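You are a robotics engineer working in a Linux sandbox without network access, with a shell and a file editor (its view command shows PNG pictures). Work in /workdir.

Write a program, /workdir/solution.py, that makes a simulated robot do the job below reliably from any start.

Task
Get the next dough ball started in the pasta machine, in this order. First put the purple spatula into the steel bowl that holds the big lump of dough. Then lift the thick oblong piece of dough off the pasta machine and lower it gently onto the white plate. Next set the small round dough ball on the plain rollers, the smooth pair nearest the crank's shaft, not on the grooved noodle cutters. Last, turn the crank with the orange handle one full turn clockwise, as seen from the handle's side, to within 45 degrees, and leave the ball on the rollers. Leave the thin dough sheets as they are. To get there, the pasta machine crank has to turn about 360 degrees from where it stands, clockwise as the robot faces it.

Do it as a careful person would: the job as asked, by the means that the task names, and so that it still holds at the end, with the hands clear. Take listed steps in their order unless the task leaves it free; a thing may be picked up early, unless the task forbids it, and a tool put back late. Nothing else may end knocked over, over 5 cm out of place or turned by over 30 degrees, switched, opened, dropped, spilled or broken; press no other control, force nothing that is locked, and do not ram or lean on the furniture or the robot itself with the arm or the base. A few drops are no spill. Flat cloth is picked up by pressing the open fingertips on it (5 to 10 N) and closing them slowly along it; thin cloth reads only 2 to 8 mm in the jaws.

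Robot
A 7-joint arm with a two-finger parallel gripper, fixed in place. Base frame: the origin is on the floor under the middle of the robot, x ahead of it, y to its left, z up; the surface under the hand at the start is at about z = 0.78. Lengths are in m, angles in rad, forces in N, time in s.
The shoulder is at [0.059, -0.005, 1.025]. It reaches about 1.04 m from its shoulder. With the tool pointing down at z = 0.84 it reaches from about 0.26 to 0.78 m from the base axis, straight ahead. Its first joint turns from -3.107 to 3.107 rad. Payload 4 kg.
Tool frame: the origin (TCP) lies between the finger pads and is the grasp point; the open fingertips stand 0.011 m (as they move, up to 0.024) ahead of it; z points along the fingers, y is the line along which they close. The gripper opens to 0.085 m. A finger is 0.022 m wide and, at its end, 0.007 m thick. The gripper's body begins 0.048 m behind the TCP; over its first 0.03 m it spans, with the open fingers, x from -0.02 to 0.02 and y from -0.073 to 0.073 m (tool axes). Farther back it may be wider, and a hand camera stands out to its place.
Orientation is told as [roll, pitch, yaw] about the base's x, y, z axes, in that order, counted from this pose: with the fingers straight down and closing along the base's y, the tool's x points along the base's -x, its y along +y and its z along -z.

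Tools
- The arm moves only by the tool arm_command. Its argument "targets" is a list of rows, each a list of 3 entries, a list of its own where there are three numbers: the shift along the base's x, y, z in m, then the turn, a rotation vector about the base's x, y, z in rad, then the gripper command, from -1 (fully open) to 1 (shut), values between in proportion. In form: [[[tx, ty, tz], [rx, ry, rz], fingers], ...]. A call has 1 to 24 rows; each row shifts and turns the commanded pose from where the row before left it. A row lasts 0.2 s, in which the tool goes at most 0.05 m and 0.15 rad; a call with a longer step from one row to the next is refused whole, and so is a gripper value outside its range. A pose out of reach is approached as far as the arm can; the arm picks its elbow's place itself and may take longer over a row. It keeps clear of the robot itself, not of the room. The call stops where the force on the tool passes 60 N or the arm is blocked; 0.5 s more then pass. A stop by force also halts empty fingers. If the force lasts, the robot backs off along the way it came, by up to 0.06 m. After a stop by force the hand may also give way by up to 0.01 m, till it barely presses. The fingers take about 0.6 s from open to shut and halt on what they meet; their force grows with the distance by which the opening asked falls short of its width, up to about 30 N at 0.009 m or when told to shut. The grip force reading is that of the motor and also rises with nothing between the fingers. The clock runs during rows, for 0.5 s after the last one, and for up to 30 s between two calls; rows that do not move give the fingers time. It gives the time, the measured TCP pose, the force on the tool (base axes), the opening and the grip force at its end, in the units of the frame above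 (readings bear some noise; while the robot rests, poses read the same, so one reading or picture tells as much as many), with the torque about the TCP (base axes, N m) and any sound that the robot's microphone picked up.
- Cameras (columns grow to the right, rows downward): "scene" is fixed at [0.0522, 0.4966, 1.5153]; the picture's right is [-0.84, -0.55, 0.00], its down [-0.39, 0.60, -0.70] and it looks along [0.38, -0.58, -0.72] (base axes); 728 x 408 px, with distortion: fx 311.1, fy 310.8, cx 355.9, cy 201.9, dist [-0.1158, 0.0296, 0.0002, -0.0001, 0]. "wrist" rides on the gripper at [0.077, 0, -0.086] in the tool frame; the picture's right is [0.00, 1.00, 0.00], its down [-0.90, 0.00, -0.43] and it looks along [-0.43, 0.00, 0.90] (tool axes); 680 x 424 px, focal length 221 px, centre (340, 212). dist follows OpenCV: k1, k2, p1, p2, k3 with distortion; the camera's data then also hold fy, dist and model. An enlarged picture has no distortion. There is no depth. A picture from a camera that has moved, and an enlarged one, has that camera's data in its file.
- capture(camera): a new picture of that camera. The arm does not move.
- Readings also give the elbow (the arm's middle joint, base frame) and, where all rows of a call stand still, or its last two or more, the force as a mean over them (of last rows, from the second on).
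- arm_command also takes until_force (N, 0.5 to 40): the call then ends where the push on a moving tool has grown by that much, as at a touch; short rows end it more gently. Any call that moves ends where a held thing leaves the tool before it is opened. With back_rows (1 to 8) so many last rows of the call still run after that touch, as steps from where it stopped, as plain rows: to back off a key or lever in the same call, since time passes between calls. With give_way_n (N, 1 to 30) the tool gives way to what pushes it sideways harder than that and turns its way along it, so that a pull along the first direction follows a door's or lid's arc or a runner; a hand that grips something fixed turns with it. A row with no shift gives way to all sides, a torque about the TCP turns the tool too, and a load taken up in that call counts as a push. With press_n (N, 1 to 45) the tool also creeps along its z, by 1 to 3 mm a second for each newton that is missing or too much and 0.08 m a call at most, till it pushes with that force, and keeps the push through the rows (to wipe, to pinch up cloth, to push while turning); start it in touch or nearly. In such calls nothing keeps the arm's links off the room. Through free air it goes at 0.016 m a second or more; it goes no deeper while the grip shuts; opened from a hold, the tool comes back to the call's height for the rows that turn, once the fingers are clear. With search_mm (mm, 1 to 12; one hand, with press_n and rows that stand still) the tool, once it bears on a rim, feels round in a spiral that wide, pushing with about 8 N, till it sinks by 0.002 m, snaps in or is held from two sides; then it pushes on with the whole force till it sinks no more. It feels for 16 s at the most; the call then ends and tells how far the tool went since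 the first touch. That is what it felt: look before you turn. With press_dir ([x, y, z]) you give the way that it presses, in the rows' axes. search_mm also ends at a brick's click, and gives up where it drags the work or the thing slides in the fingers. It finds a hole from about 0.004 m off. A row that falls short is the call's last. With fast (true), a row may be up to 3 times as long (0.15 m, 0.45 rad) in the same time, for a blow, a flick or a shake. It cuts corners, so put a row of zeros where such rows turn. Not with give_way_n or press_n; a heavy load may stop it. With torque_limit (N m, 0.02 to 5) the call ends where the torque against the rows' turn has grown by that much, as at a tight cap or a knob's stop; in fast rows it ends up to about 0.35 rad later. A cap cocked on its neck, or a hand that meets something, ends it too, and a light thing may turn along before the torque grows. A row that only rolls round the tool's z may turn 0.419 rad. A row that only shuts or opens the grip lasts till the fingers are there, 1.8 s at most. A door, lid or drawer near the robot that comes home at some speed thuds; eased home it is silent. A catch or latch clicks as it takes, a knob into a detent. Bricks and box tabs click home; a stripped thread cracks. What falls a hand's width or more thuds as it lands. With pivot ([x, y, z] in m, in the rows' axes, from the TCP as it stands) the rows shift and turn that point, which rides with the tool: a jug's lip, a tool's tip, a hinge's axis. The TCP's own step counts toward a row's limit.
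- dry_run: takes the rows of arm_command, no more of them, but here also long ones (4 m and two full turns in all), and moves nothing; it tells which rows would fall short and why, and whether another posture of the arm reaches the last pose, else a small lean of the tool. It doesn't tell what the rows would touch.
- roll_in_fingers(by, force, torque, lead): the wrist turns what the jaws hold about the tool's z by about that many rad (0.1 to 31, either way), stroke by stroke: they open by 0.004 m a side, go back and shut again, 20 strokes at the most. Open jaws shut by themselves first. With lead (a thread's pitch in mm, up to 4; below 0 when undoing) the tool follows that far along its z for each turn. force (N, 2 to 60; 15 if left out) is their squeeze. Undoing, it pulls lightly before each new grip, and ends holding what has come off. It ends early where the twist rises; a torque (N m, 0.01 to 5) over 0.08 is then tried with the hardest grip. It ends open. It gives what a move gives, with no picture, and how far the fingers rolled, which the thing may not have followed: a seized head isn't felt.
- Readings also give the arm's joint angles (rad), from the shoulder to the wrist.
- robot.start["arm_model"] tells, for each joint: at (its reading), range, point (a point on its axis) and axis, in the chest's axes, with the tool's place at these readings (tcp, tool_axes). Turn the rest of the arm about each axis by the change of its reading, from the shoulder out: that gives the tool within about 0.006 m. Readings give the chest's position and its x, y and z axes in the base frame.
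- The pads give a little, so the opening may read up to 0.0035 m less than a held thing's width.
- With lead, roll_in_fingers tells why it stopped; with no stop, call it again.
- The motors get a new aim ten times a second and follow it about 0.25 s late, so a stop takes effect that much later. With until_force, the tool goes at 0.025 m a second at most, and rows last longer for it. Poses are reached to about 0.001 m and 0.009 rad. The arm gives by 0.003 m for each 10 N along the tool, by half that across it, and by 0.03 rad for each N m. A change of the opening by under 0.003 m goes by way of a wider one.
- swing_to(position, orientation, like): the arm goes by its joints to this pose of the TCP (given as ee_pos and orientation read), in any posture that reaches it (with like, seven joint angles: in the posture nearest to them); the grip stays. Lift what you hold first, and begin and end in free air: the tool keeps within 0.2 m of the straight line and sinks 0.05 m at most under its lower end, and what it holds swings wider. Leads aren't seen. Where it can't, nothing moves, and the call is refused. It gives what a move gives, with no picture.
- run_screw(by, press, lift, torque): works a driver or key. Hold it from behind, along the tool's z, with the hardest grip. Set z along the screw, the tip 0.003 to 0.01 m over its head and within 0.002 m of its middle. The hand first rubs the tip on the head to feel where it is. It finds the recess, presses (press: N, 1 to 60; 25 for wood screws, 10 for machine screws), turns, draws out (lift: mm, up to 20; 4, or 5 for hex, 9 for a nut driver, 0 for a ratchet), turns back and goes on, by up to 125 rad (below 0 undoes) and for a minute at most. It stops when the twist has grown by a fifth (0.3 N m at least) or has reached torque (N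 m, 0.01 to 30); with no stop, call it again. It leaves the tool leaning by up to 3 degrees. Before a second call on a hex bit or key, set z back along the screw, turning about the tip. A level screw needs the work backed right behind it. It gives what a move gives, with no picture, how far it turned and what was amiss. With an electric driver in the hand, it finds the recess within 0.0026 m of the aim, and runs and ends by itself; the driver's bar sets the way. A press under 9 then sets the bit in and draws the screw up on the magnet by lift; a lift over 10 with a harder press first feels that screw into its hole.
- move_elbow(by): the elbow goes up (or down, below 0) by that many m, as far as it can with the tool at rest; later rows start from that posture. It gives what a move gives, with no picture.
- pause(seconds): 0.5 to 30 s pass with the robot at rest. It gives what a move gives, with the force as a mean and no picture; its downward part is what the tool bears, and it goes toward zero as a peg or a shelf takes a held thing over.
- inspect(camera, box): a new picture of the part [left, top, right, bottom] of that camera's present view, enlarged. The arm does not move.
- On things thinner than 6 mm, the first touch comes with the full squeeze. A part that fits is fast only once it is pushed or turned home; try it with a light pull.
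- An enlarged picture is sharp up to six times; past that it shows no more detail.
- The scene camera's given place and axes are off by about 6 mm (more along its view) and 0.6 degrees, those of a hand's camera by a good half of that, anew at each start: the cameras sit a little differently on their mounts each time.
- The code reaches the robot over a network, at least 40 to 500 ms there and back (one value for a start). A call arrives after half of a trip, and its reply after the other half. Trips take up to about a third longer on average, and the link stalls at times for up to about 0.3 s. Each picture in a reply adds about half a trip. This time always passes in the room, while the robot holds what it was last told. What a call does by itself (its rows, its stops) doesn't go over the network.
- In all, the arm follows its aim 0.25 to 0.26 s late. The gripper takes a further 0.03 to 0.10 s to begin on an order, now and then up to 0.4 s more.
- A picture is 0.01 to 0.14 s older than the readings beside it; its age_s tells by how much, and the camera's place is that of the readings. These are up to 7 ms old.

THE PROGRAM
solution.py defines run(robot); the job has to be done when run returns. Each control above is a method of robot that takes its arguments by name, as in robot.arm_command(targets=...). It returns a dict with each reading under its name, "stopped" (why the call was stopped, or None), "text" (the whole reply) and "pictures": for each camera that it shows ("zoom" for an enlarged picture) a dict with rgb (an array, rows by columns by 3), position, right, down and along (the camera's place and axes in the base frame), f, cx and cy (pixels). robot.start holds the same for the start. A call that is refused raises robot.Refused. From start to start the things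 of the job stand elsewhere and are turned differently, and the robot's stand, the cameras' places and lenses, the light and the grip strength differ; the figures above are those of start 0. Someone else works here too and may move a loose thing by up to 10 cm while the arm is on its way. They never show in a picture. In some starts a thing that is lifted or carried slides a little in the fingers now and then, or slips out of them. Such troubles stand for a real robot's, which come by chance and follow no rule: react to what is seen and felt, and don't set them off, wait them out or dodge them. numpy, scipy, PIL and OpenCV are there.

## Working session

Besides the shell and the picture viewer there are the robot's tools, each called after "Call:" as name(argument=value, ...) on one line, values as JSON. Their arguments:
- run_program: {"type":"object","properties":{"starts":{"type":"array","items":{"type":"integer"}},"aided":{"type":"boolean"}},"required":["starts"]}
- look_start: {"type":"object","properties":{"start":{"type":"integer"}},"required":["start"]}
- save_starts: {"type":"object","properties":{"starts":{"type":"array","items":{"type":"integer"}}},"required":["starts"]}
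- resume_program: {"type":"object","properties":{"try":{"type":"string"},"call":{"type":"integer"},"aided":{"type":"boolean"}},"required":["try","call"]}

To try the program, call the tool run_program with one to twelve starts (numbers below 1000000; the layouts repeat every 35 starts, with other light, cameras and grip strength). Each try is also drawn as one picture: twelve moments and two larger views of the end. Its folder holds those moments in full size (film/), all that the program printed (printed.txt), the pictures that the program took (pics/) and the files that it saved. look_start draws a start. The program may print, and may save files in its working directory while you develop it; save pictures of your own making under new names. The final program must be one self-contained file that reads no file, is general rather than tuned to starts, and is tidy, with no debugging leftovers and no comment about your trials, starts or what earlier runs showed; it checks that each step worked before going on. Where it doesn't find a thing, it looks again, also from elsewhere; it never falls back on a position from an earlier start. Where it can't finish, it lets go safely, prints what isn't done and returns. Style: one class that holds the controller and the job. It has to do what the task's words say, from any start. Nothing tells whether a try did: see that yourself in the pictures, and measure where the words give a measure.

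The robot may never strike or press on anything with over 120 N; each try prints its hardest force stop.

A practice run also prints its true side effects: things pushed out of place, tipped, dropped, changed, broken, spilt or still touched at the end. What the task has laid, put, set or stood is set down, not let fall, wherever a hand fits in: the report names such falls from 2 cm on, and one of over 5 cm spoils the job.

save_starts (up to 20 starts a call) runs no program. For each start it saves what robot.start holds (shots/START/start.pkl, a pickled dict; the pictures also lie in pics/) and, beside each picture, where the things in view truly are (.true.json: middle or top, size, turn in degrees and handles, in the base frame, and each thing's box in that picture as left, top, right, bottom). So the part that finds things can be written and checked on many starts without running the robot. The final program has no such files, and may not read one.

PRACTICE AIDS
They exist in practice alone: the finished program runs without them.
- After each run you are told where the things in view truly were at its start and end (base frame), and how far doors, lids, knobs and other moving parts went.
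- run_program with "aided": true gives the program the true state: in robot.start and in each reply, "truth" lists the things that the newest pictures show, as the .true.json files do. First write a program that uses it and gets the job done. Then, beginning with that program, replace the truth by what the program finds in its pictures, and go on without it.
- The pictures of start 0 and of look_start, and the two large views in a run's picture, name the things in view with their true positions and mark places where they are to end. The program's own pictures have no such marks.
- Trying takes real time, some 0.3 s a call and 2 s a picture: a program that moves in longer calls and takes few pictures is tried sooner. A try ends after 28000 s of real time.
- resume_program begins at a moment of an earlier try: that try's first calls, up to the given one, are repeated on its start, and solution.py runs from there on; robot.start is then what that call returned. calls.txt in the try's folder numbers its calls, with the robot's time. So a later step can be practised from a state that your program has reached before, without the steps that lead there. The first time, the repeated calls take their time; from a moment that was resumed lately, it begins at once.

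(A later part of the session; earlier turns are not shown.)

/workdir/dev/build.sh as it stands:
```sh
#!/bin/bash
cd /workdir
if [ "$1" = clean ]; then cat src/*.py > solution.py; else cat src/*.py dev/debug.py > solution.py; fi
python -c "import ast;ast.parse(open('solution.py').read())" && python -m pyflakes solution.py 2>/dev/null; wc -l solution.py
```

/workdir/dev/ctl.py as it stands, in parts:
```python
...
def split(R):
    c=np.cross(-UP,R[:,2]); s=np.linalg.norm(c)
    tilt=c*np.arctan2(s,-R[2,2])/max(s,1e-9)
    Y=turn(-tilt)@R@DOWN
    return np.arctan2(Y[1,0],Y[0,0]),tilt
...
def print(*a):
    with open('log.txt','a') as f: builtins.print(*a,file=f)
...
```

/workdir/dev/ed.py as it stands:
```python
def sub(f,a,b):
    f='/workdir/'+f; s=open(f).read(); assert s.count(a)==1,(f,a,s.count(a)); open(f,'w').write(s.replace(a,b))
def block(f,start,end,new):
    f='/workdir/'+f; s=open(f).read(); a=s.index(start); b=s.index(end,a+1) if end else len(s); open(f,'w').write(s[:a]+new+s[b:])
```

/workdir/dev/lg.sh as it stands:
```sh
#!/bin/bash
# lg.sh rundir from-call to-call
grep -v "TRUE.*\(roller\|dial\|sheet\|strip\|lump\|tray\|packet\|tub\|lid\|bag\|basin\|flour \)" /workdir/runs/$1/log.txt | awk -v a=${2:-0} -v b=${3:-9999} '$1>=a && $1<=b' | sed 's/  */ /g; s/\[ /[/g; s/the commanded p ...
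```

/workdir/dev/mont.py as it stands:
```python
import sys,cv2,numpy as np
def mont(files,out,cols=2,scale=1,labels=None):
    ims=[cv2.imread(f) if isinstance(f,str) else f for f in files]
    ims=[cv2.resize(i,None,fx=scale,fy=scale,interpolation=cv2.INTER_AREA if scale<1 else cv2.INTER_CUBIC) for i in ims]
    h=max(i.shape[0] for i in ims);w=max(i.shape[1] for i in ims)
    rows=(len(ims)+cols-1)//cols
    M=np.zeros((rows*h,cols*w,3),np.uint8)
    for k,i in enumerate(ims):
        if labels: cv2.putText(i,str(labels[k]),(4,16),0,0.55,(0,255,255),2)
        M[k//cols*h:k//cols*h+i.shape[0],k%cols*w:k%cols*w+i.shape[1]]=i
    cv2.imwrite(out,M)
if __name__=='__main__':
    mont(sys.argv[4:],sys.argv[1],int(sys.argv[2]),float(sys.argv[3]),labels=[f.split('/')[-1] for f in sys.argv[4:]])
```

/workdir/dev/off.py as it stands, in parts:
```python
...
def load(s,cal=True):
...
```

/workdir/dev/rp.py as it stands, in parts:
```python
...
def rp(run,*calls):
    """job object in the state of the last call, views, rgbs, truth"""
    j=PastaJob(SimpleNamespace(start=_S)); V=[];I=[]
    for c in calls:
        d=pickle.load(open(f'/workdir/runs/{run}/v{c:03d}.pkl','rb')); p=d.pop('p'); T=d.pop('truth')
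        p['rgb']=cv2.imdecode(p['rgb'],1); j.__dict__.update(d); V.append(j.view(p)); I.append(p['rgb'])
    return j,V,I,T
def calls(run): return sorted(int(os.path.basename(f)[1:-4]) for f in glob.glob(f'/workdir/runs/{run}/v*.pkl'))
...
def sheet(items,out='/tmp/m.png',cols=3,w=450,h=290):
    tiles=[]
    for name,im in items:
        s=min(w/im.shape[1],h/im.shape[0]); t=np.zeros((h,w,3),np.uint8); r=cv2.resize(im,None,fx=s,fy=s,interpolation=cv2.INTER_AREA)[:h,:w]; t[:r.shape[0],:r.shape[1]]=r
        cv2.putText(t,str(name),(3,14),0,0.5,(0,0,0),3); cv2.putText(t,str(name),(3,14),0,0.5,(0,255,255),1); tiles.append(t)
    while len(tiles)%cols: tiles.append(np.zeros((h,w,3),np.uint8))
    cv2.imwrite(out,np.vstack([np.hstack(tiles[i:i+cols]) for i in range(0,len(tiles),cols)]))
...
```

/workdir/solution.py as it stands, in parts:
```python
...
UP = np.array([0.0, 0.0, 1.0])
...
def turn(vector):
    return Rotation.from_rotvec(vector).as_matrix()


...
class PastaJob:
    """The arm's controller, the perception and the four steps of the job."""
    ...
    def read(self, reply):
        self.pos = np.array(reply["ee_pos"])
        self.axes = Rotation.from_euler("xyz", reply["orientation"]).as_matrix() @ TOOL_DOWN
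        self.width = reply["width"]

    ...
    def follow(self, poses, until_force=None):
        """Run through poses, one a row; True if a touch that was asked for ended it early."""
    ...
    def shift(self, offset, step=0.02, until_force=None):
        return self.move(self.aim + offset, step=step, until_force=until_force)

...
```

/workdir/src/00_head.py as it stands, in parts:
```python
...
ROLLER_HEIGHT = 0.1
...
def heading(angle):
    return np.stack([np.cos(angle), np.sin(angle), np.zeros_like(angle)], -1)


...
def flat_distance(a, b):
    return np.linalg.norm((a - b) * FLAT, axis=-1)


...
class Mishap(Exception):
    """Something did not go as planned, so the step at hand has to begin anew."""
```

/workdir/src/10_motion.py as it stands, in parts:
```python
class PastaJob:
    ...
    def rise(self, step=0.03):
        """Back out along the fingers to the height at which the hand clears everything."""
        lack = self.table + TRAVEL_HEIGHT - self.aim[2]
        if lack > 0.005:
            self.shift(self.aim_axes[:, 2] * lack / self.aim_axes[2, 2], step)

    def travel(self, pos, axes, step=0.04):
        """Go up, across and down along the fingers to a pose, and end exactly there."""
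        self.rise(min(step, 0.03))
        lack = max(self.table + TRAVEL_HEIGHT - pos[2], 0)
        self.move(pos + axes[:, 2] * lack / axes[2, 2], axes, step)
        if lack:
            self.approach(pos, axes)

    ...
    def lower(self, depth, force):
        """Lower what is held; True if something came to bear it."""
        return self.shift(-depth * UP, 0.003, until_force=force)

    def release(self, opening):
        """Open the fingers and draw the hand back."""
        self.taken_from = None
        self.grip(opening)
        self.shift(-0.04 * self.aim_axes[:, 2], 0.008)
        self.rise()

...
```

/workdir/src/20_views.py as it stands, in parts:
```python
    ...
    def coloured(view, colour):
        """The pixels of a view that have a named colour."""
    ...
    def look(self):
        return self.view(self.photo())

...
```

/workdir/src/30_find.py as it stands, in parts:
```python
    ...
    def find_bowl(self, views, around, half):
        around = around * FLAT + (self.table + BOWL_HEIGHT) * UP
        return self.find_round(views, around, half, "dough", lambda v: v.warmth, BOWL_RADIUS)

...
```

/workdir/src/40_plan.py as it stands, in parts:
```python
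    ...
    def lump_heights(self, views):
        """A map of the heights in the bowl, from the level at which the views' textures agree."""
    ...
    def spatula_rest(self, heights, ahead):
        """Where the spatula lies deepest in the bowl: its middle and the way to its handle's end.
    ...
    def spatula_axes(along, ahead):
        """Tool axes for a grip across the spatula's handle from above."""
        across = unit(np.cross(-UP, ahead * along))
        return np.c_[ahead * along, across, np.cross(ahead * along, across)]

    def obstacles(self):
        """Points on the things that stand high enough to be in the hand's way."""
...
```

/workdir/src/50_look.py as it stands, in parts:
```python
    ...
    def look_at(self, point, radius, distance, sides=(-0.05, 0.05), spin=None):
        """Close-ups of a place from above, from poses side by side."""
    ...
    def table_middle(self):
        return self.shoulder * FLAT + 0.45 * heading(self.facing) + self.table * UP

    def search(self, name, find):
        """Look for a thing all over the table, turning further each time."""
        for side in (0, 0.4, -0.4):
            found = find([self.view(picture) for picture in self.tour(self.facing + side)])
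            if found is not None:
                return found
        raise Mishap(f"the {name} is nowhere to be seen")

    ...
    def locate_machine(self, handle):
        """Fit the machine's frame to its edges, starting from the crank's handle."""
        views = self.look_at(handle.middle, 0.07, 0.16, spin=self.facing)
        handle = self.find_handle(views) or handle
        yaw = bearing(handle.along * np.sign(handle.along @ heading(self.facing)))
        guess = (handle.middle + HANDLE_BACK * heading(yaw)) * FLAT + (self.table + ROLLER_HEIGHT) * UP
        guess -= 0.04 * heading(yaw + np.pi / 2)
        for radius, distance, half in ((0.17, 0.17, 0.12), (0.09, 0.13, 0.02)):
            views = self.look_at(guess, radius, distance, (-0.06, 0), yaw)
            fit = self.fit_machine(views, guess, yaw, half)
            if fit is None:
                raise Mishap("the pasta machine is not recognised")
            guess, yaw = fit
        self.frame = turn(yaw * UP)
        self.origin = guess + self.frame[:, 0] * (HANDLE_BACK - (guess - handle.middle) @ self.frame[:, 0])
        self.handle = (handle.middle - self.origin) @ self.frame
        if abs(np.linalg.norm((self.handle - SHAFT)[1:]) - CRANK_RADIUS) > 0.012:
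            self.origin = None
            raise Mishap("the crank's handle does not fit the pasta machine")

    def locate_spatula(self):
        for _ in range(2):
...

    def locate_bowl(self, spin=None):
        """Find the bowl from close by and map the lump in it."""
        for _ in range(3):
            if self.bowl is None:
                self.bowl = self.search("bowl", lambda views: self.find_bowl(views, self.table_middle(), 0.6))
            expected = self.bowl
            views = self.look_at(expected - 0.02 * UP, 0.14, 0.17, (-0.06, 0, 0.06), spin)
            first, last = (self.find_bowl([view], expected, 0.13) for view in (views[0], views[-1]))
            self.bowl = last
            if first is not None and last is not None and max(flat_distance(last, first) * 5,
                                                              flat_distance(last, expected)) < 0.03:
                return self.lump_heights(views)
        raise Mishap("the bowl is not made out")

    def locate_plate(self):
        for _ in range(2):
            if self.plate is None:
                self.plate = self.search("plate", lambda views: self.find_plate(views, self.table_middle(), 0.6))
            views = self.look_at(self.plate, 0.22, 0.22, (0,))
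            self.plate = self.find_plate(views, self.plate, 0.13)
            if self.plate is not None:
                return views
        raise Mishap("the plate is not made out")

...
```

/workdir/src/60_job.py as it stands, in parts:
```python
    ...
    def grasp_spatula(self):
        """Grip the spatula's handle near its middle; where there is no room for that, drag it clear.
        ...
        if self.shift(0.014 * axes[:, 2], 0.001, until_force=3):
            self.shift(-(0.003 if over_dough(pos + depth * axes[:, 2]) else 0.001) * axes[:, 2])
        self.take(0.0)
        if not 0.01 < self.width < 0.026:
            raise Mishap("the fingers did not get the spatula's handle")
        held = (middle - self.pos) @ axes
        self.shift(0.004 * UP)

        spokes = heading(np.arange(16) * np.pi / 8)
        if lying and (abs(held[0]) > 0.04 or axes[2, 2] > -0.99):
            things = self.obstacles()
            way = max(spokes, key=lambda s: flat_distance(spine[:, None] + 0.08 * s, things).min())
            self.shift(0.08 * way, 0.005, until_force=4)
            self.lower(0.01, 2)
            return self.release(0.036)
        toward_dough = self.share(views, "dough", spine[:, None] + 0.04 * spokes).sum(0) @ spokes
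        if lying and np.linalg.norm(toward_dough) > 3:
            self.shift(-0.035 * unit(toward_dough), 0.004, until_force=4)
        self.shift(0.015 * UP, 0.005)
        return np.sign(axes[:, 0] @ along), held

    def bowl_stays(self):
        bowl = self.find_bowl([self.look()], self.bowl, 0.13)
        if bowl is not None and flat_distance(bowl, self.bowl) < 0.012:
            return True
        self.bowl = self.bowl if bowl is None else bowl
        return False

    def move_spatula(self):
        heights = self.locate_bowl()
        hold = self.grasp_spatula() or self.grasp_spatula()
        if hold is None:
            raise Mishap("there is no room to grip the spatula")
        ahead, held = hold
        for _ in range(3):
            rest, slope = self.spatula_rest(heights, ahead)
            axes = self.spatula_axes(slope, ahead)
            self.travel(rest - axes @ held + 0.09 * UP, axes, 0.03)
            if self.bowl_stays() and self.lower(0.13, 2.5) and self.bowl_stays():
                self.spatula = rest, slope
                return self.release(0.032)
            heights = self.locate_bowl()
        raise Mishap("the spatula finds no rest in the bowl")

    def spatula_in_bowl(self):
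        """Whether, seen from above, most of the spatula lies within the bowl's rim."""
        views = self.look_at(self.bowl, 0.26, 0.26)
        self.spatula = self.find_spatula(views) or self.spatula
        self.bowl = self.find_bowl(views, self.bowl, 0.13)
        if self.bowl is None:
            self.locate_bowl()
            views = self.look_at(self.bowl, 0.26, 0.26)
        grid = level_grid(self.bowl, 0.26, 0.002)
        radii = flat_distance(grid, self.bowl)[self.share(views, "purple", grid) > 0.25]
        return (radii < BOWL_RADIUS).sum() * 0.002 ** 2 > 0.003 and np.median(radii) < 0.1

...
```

```bash
cd /workdir && dev/lg.sh 012_start5 32 85 | grep -v "^ *[0-9]* [0-9.]* >\|bowl" | cut -c1-120; python - <<'EOF'
import sys; sys.path.insert(0,'/workdir/dev')
from rp import *
cs=[c for c in calls('012_start5') if 30<c<100]; print(cs)
j,V,I,T=rp('012_start5',*cs); 
pick=[0,1,3,7,9,len(cs)-3]
sheet([(cs[i],I[i][...,::-1]) for i in pick])
EOF
```

```text
 32 52.6 = find_spatula ([0.5821 -0.1125 0.7882] [-0.4701 0.8825 -0.015 ]) 
 32 52.6 = locate_spatula (view view) 
 32 52.6 = roomiest ([0.5788 -0.1063 0.8021] <(3, 3)>) [-1.08 0. ]
 41 68.5 CALL arm_command 3 [0.5791 -0.1053 0.8031] F [0.3, 0.2, 0.6] w 0.0363 ommanded pose now lies on the row's line,
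 43 71.2 = take None (([0.5791, -0.1052, 0.8042]), 0.0203, 32.0, [0.002, 0.796, 0.353, 1.534, -0.335, 0.871, -0.611])
 44 71.9 TRUE purple spatula [0.583, -0.112, 0.79] 118.0 8 
 45 74.3 TRUE purple spatula [0.548, -0.122, 0.791] 118.0 8 
 46 75.8 TRUE purple spatula [0.549, -0.122, 0.806] 118.0 8 
 46 75.8 = grasp_spatula (-1.0000 [0.0079 0.0008 0.0209]) 
 46 75.8 = spatula_rest ([0.5603 0.185 0.8725] [-0.9055 0.3751 0.1987]) 
 47 79.1 CALL arm_command [0.5448 -0.1141 0.972 ] F [0.0, 0.5, -0.1] w 0.0 e held thing left the tool;  
 47 79.1 TRUE purple spatula [0.542, -0.109, 0.786] 112.0 6 
 47 79.1 ! move_spatula Mishap('stopped in row 5: the held thing left the tool; ')
 49 81.6 = release None (([0.5439, -0.114 , 1.0111]), 0.0, 25.6, [0.024, 0.485, 0.424, 1.367, -0.206, 1.326, -0.675])
 54 87.4 = find_spatula ([0.5398 -0.1084 0.7844] [-0.3913 0.9195 -0.0375]) 
 64 97.6 = find_spatula ([0.5412 -0.1084 0.7863] [-0.3819 0.9241 -0.0094]) 
 64 97.6 = locate_spatula (view view) 
 64 97.6 = roomiest ([0.5385 -0.102 0.8021] <(3, 3)>) [-1.18 0. ]
 72 111.8 CALL arm_command 3 [0.5392 -0.1021 0.8031] F [0.6, 0.2, 0.2] w 0.0365 ommanded pose now lies on the row's line
 74 113.7 = take None (([0.5392, -0.1022, 0.8043]), 0.0206, 32.0, [0.024, 0.73, 0.367, 1.688, -0.337, 0.785, -0.688])
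 75 114.5 TRUE purple spatula [0.542, -0.109, 0.789] 112.0 6 
 76 116.8 TRUE purple spatula [0.507, -0.105, 0.789] 112.0 6 
 77 118.2 TRUE purple spatula [0.508, -0.104, 0.806] 112.0 6 
 77 118.2 = grasp_spatula (-1.0000 [0.0065 0.0005 0.021 ]) 
 77 118.2 = spatula_rest ([0.5638 0.1678 0.8708] [-0.9922 0. 0.1247]) 
 78 121.2 TRUE purple spatula [0.507, -0.103, 0.951] 112.0 5 
 79 124.3 TRUE purple spatula [0.565, 0.169, 0.963] -180.0 8 
 81 129.9 TRUE purple spatula [0.565, 0.169, 0.892] -180.0 9 
 82 132.2 CALL arm_command 2.5 [0.5602 0.1672 0.8902] F [0.7, -1.6, 0.6] w 0.0194 ommanded pose now lies on the row's li
 82 132.2 TRUE purple spatula [0.566, 0.168, 0.872] 180.0 8 
 84 133.6 TRUE purple spatula [0.566, 0.165, 0.869] 179.0 28 
[32, 37, 52, 54, 56, 58, 60, 62, 64, 68, 80, 83, 88, 90, 92, 94]
```

View /tmp/m.png

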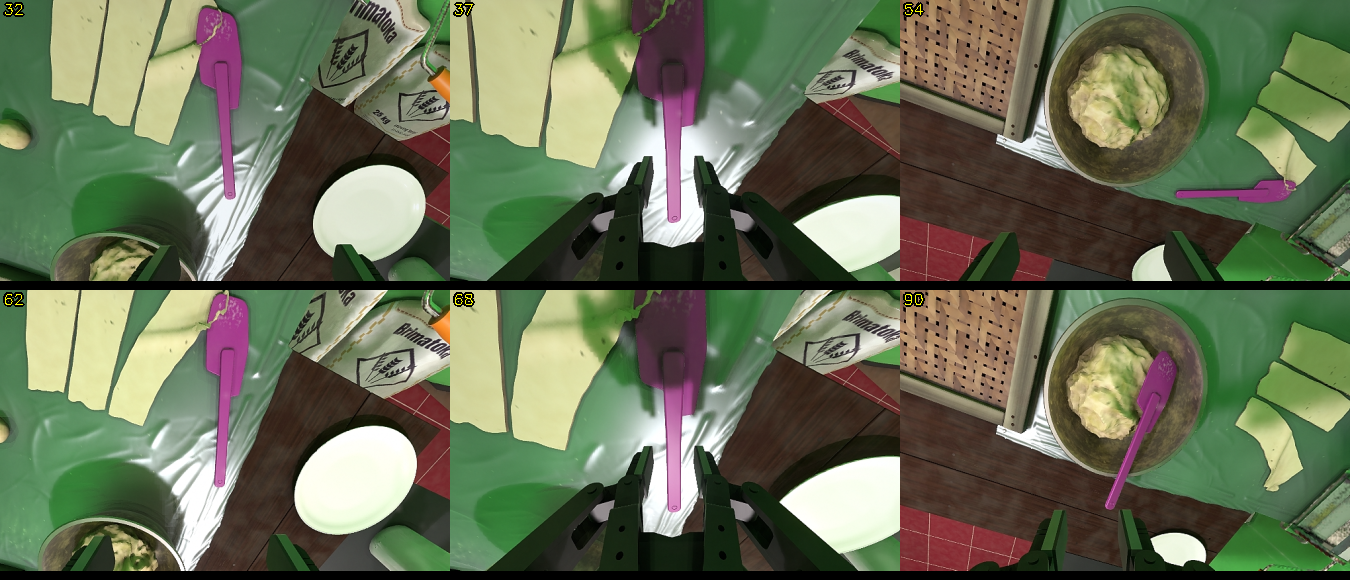

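```bash
cd /workdir && grep "TRUE.*sheet" runs/010_start5/log.txt | awk '$1>=58 && $1<=62' | grep "\[0.[56]" | cut -c1-90; python - <<'EOF'
import sys,json,glob; sys.path.insert(0,'/workdir/dev')
from rp import *
j,V,I,T=rp('012_start5',32,62)
items=[]
for v,i in zip(V,I):
    h,w=i.shape[:2]; items.append(('blade',i[0:int(h*.45),int(w*.3):int(w*.62),::-1]))
sheet(items,cols=2,w=640,h=560)
print(json.load(open(glob.glob('shots/5/pics/*scene.true.json')[0]))[:0] )
for s in range(20):
    for f in glob.glob(f'shots/{s}/pics/*scene.true.json'):
        t=json.load(open(f)); t=t if isinstance(t,list) else t.get('things',t)
        print(s,[(x.get('centre'),x.get('yaw'),x.get('tilt')) for x in t if 'spatula' in x['name']])
EOF
```

```text
 58  98.6      TRUE dough sheet [0.675, -0.135, 0.783]   
 59 100.7      TRUE dough sheet [0.675, -0.135, 0.786]   
 60 102.9      TRUE dough sheet [0.659, -0.152, 0.826]   
 61 107.2      TRUE dough sheet [0.631, -0.16, 0.782]   
 62 107.2      TRUE dough sheet [0.631, -0.16, 0.782]   Traceback (most recent call last):
  File "<stdin>", line 8, in <module>
KeyError: slice(None, 0, None)
```

View /tmp/m.png

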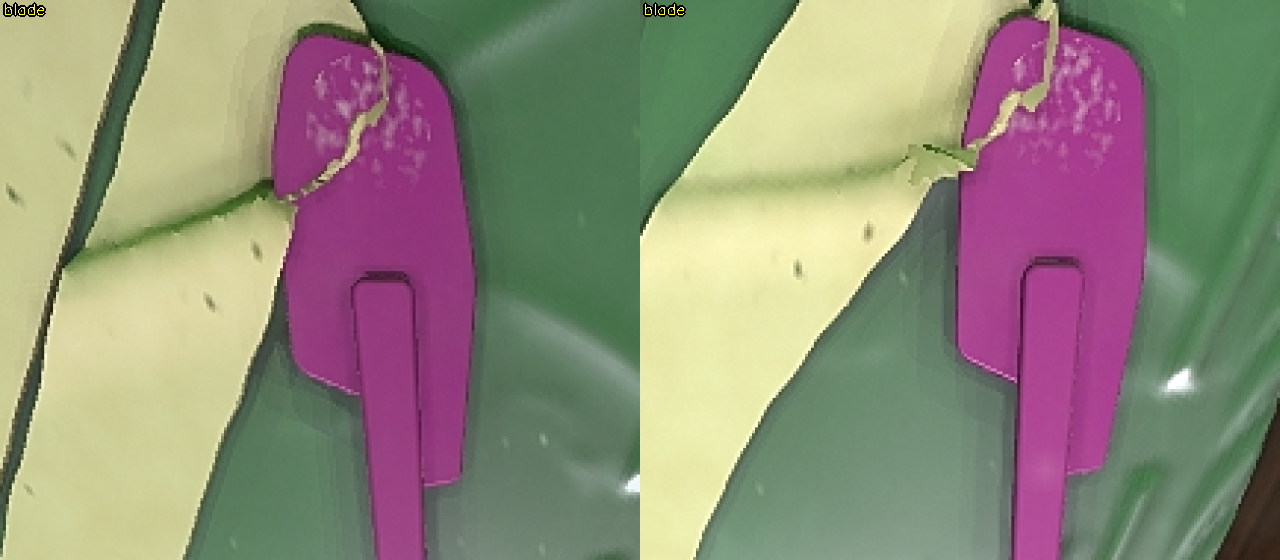

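```bash
cd /workdir && cat > dev/exp5.py <<'EOF'

def run(robot):
    S=robot.start
    j=PastaJob.__new__(PastaJob); j.robot=robot; j.read(S); j.aim,j.aim_axes,j.opening=j.pos,j.axes,0.0
    j.shoulder=np.array([0.059,0,1.025]); j.taken_from=None
    def rep(tag):
        r=robot.capture(camera='wrist'); r2=robot.capture(camera='scene')
        t=[x for x in r['truth']+r2['truth'] if x['name']=='dough sheet' and x['centre'][0]<0.71][:1]
        print(tag,round(r.get('clock',0),1),[x['centre'] for x in t])
    j.shift(0.05*UP,0.005); rep('up')
    for i in range(3): robot.pause(seconds=5); rep('wait')
    along=j.axes[:,0]; p0,a0=j.aim,j.aim_axes
    side=j.axes[:,1]*np.sign(j.axes[0,1])
    for k in range(3):
        rows=[]
        for i in range(12): rows+= [[[0,0,0.015],[0,0,0],1],[[0,0,-0.015],[0,0,0],1]]
        robot.arm_command(targets=rows); rep('shake z')
    s=np.sign(np.cross(along,side)[2])
    j.follow([(p0,turn(-s*t*along)@a0) for t in np.linspace(0,0.7,8)[1:]]); rep('roll')
    for i in range(3): robot.pause(seconds=5); rep('wait')
    j.shift(0.03*UP,0.005); rep('up')
    for i in range(2): robot.pause(seconds=5); rep('wait')
EOF
cat src/*.py dev/exp5.py > solution.py
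```

```text
(no output)
```

Call:
resume_program(try="012_start5", call=43, aided=true)

```text
start 5: the program ran to its end; ended at 137 s after 42 calls; force stops 0; side effects: spatula is still touched; picture: runs/013_start5/film.png
truly, at the start (base frame, m): purple spatula middle [0.583, -0.112, 0.787], turned 118.0 degrees; floury dough bowl middle [0.608, 0.208, 0.827], turned -90.0 degrees; flattened dough piece middle [0.532, -0.397, 0.901]; side plate middle [0.283, -0.082, 0.79], turned 4.0 degrees; dough ball middle [0.864, 0.057, 0.795]; pasta machine rollers top [0.566, -0.384, 0.893], turned -93.0 degrees; pasta machine crank middle [0.503, -0.345, 0.871], turned to -0.0 degrees (shut 0.0, open 360.0); dough lump middle [0.616, 0.224, 0.827]; dough sheet middle [0.675, -0.135, 0.783]
truly, at the end (base frame, m): purple spatula middle [0.572, -0.118, 0.868], turned 109.0 degrees; floury dough bowl middle [0.608, 0.208, 0.827], turned -90.0 degrees; side plate middle [0.283, -0.082, 0.79], turned 4.0 degrees; dough ball middle [0.864, 0.057, 0.795]; pasta machine rollers top [0.566, -0.384, 0.893], turned -93.0 degrees; pasta machine crank middle [0.503, -0.345, 0.871], turned to -0.0 degrees (shut 0.0, open 360.0); dough sheet middle [0.665, -0.139, 0.784]; dough sheet middle [0.74, -0.136, 0.782]; dough sheet middle [0.804, -0.126, 0.782]; plain roller middle [0.566, -0.398, 0.88], turned to -0.0 degrees (shut 0.0, open 360.0); dough lump middle [0.616, 0.224, 0.827]; blue plastic basin middle [0.814, -0.436, 0.829], turned -90.0 degrees
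truly, parts that move: pasta machine crank turns from 0 (shut) to 360 (open) degrees: -0 at the start, -0 to -0 on the way, -0 at the end; plain roller turns from 0 (shut) to 360 (open) degrees: -0 at the start, -0 to -0 on the way, -0 at the end; thickness dial turns from 0 (shut) to 270 (open) degrees: 45 at the start, 45 to 45 on the way, 45 at the end; right wide noodle roller turns from 0 (shut) to 360 (open) degrees: 0 at the start, 0 to 0 on the way, 0 at the end; left fine noodle roller turns from 0 (shut) to 360 (open) degrees: 0 at the start, 0 to 0 on the way, 0 at the end; right fine noodle roller turns from 0 (shut) to 360 (open) degrees: 0 at the start, 0 to 0 on the way, 0 at the end
up 0 [[0.669, -0.136, 0.793]]
wait 0 [[0.673, -0.135, 0.789]]
wait 0 [[0.673, -0.135, 0.789]]
wait 0 [[0.673, -0.135, 0.789]]
shake z 0 [[0.676, -0.136, 0.787]]
shake z 0 [[0.677, -0.137, 0.785]]
shake z 0 [[0.677, -0.138, 0.784]]
roll 0 [[0.666, -0.141, 0.783]]
wait 0 [[0.666, -0.141, 0.783]]
wait 0 [[0.666, -0.141, 0.783]]
wait 0 [[0.666, -0.141, 0.783]]
up 0 [[0.665, -0.14, 0.785]]
wait 0 [[0.665, -0.139, 0.784]]
wait 0 [[0.665, -0.139, 0.784]]
```

```bash
cd /workdir && ls runs/013_start5/pics/*.png | xargs -n1 basename | tr '\n' ' '; python - <<'EOF'
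import sys,glob; sys.path.insert(0,'/workdir/dev')
from rp import *
w=sorted(glob.glob('runs/013_start5/pics/*wrist.png')); s=sorted(glob.glob('runs/013_start5/pics/*scene.png'))
idx=[1,2,5,7,8,len(w)-1]
sheet([(i,cv2.imread(w[i])[:260,100:520]) for i in idx]+[(i,cv2.imread(s[i])[60:260,200:520]) for i in (1,7,len(s)-1)])
EOF
```

```text
055_wrist.png 056_scene.png 059_wrist.png 060_scene.png 063_wrist.png 064_scene.png 067_wrist.png 068_scene.png 071_wrist.png 072_scene.png 075_wrist.png 076_scene.png 079_wrist.png 080_scene.png 082_wrist.png 083_scene.png 085_wrist.png 087_scene.png 089_wrist.png 090_scene.png 092_wrist.png 093_scene.png 095_wrist.png 096_scene.png 098_wrist.png 099_scene.png 101_wrist.png 102_scene.png 
```

View /tmp/m.png

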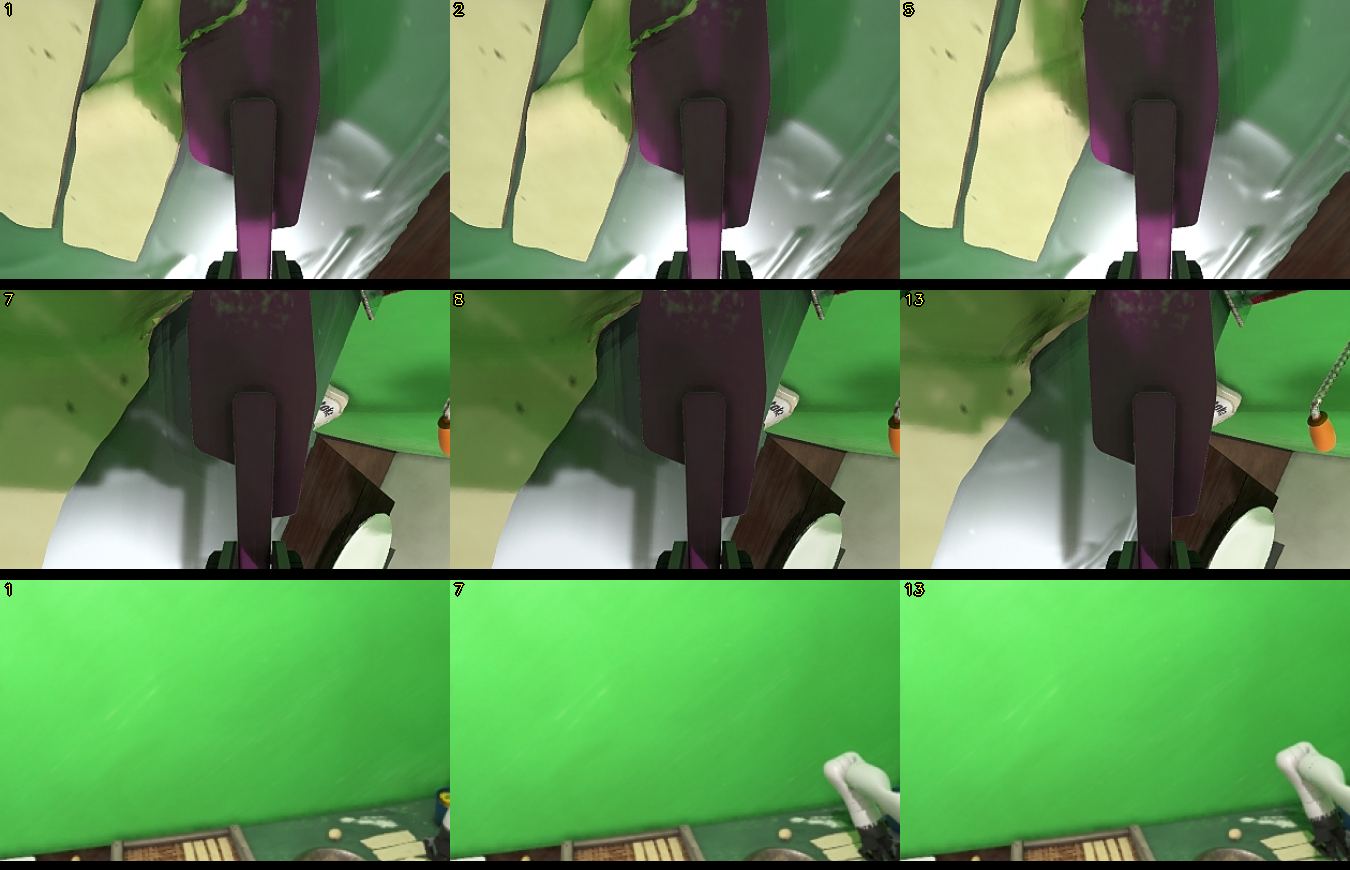

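```bash
cd /workdir && python - <<'EOF'
s=open('dev/exp5.py').read()
s=s[:s.index("    j.shift(0.05*UP")]+'''    j.shift(0.04*UP,0.005); rep('up')
    for k in range(5):
        p=j.aim
        j.follow([(p+(0.01*i/24+0.025*(i%2))*UP,j.aim_axes) for i in range(1,25)]); rep('shake z %.3f w %.4f'%(j.pos[2],j.width))
    j.shift(0.06*UP,0.02); rep('up')
'''
open('dev/exp5.py','w').write(s)
EOF
cat src/*.py dev/exp5.py > solution.py
```

```text
(no output)
```

Call:
resume_program(try="012_start5", call=43, aided=true)

```text
start 5: the program ran to its end; ended at 100 s after 21 calls; force stops 0; side effects: spatula is still touched; picture: runs/014_start5/film.png
truly, at the start (base frame, m): purple spatula middle [0.583, -0.112, 0.787], turned 118.0 degrees; floury dough bowl middle [0.608, 0.208, 0.827], turned -90.0 degrees; flattened dough piece middle [0.532, -0.397, 0.901]; side plate middle [0.283, -0.082, 0.79], turned 4.0 degrees; dough ball middle [0.864, 0.057, 0.795]; pasta machine rollers top [0.566, -0.384, 0.893], turned -93.0 degrees; pasta machine crank middle [0.503, -0.345, 0.871], turned to -0.0 degrees (shut 0.0, open 360.0); dough lump middle [0.616, 0.224, 0.827]; dough sheet middle [0.675, -0.135, 0.783]
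truly, at the end (base frame, m): purple spatula middle [0.583, -0.113, 0.935], turned 118.0 degrees; floury dough bowl middle [0.608, 0.208, 0.827], turned -90.0 degrees; flattened dough piece middle [0.532, -0.397, 0.901]; side plate middle [0.283, -0.082, 0.79], turned 4.0 degrees; dough ball middle [0.864, 0.057, 0.795]; pasta machine rollers top [0.566, -0.384, 0.893], turned -93.0 degrees; pasta machine crank middle [0.503, -0.345, 0.871], turned to -0.0 degrees (shut 0.0, open 360.0); dough sheet middle [0.664, -0.139, 0.782]; dough sheet middle [0.74, -0.136, 0.782]; dough sheet middle [0.804, -0.126, 0.782]; plain roller middle [0.566, -0.398, 0.88], turned to -0.0 degrees (shut 0.0, open 360.0); dough lump middle [0.616, 0.224, 0.827]; right wide noodle roller middle [0.562, -0.467, 0.887], turned to 0.0 degrees (shut 0.0, open 360.0); baking powder lid middle [0.75, -0.435, 0.884], turned 100.0 degrees; right fine noodle roller middle [0.56, -0.502, 0.887], turned to 0.0 degrees (shut 0.0, open 360.0); margarine lid middle [0.865, -0.413, 0.866], turned -65.0 degrees
truly, parts that move: pasta machine crank turns from 0 (shut) to 360 (open) degrees: -0 at the start, -0 to -0 on the way, -0 at the end; plain roller turns from 0 (shut) to 360 (open) degrees: -0 at the start, -0 to -0 on the way, -0 at the end; thickness dial turns from 0 (shut) to 270 (open) degrees: 45 at the start, 45 to 45 on the way, 45 at the end; right wide noodle roller turns from 0 (shut) to 360 (open) degrees: 0 at the start, 0 to 0 on the way, 0 at the end; right fine noodle roller turns from 0 (shut) to 360 (open) degrees: 0 at the start, 0 to 0 on the way, 0 at the end
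up 0 [[0.675, -0.136, 0.793]]
shake z 0.856 w 0.0205 0 [[0.67, -0.136, 0.788]]
shake z 0.863 w 0.0200 0 [[0.67, -0.136, 0.788]]
shake z 0.872 w 0.0200 0 [[0.664, -0.139, 0.782]]
shake z 0.883 w 0.0200 0 [[0.664, -0.139, 0.782]]
shake z 0.893 w 0.0200 0 [[0.664, -0.139, 0.782]]
up 0 [[0.664, -0.139, 0.782]]
```

```bash
cd /workdir && python - <<'EOF'
import sys; sys.path.insert(0,'/workdir/dev')
from ed import *
block('src/60_job.py','        spokes = heading(np.arange(16) * np.pi / 8)\n        if lying and (abs','    def spatula_in_bowl','''        if lying and (abs(held[0]) > 0.04 or axes[2, 2] > -0.99):
            things = self.obstacles()
            way = max(heading(np.arange(16) * np.pi / 8),
                      key=lambda way: flat_distance(spine[:, None] + 0.08 * way, things).min())
            self.shift(0.08 * way, 0.005, until_force=4)
            self.lower(0.01, 2)
            return self.release(0.036)
        self.shift(0.036 * UP, 0.006)
        if lying and all(self.dough_touches_spatula(view) for view in views):
            self.shake_off_dough()
        self.rise(0.02)
        return np.sign(axes[:, 0] @ along), held

    def dough_touches_spatula(self, view):
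        purple = ndimage.binary_opening(self.coloured(view, "purple"), iterations=2)
        return (ndimage.binary_dilation(purple, iterations=4) & self.coloured(view, "dough")).sum() > 25

    def shake_off_dough(self):
        """Jiggle the spatula upward, so that a sheet which clings to it slides off and stays put."""
        self.follow([(self.aim + (0.0004 * row + 0.025 * (row % 2)) * UP, self.aim_axes)
                     for row in range(1, 97)])

    def bowl_stays(self, tolerance):
        bowl = self.find_bowl([self.look()], self.bowl, 0.13)
        if bowl is not None and flat_distance(bowl, self.bowl) < tolerance:
            return True
        self.bowl = self.bowl if bowl is None else bowl
        return False

    def move_spatula(self):
        heights = self.lump_heights(self.locate_bowl())
        hold = self.grasp_spatula() or self.grasp_spatula()
        if hold is None:
            raise Mishap("there is no room to grip the spatula")
        ahead, held = hold
        for _ in range(3):
            rest, slope = self.spatula_rest(heights, ahead)
            axes = self.spatula_axes(slope, ahead)
            pos = rest - axes @ held
            self.travel(pos + 0.09 * UP, axes, 0.03)
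            if self.bowl_stays(0.015) and self.lower(0.12, 2.5) and self.bowl_stays(0.025):
                if self.pos[2] > pos[2] + 0.02:
                    break
                self.spatula = rest, slope
                return self.release(0.032)
            self.locate_bowl()
        raise Mishap("the spatula finds no rest in the bowl")

''')
block('src/50_look.py','    def locate_bowl','    def locate_plate','''    def locate_bowl(self):
        """Find the bowl from close by; gives three views between which it has stood still."""
        for _ in range(4):
            if self.bowl is None:
                self.bowl = self.search("bowl", lambda views: self.find_bowl(views, self.table_middle(), 0.6))
            expected = self.bowl
            views = self.look_at(expected - 0.02 * UP, 0.14, 0.17, (-0.06, 0, 0.06))
            first, last = (self.find_bowl([view], expected, 0.13) for view in (views[0], views[-1]))
            self.bowl = last
            if first is None or last is None:
                continue
            if flat_distance(last, first) < 0.015 and flat_distance(last, expected) < 0.03:
                self.bowl = (first + last) / 2
                return views
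        raise Mishap("the bowl is not made out")

''')
sub('src/50_look.py','''            raise Mishap("the crank's handle does not fit the pasta machine")
''','''            raise Mishap("the crank's handle does not fit the pasta machine")
        self.table = self.origin[2] - ROLLER_HEIGHT
''')
EOF
cat > /tmp/a.py <<'EOF'
import sys,re; sys.path.insert(0,'/workdir/dev')
from rp import *
for d in sorted(glob.glob('runs/01[12]_*')):
    run=d[5:]; 
    for l in open(d+'/log.txt'):
        if '= locate_spatula' in l:
            c=int(l.split()[0]); cs=[x for x in calls(run) if x<=c][-2:]
            j,V,I,T=rp(run,*cs)
            print(run,cs,[int((ndimage.binary_dilation(ndimage.binary_opening(j.coloured(v,'purple'),iterations=2),iterations=4)&j.coloured(v,'dough')).sum()) for v in V],I[0].shape)
EOF
python /tmp/a.py; dev/build.sh
```

```text
011_start1 [30, 32] [0, 0] (424, 680, 3)
011_start5 [30, 32] [263, 283] (424, 680, 3)
011_start5 [51, 53] [275, 296] (424, 680, 3)
011_start5 [74, 76] [250, 290] (424, 680, 3)
011_start5 [96, 98] [274, 286] (424, 680, 3)
011_start5 [118, 120] [254, 289] (424, 680, 3)
011_start8 [30, 32] [164, 130] (424, 680, 3)
011_start9 [30, 32] [0, 0] (424, 680, 3)
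011_start9 [59, 61] [0, 0] (424, 680, 3)
012_start10 [30, 32] [7, 22] (424, 680, 3)
012_start10 [60, 62] [0, 0] (424, 680, 3)
012_start11 [30, 32] [0, 0] (424, 680, 3)
012_start2 [30, 32] [0, 0] (424, 680, 3)
012_start2 [52, 54] [0, 0] (424, 680, 3)
012_start3 [30, 32] [0, 0] (424, 680, 3)
012_start4 [30, 32] [0, 0] (424, 680, 3)
012_start5 [30, 32] [248, 286] (424, 680, 3)
012_start5 [62, 64] [258, 227] (424, 680, 3)
012_start6 [30, 32] [0, 0] (424, 680, 3)
012_start7 [30, 32] [0, 0] (424, 680, 3)
1204 solution.py
```

```bash
cd /workdir && sed -i 's/self.coloured(view, "dough")).sum() > 25/self.coloured(view, "dough")).sum() > 50/' src/60_job.py && dev/build.sh
```

```text
1204 solution.py
```

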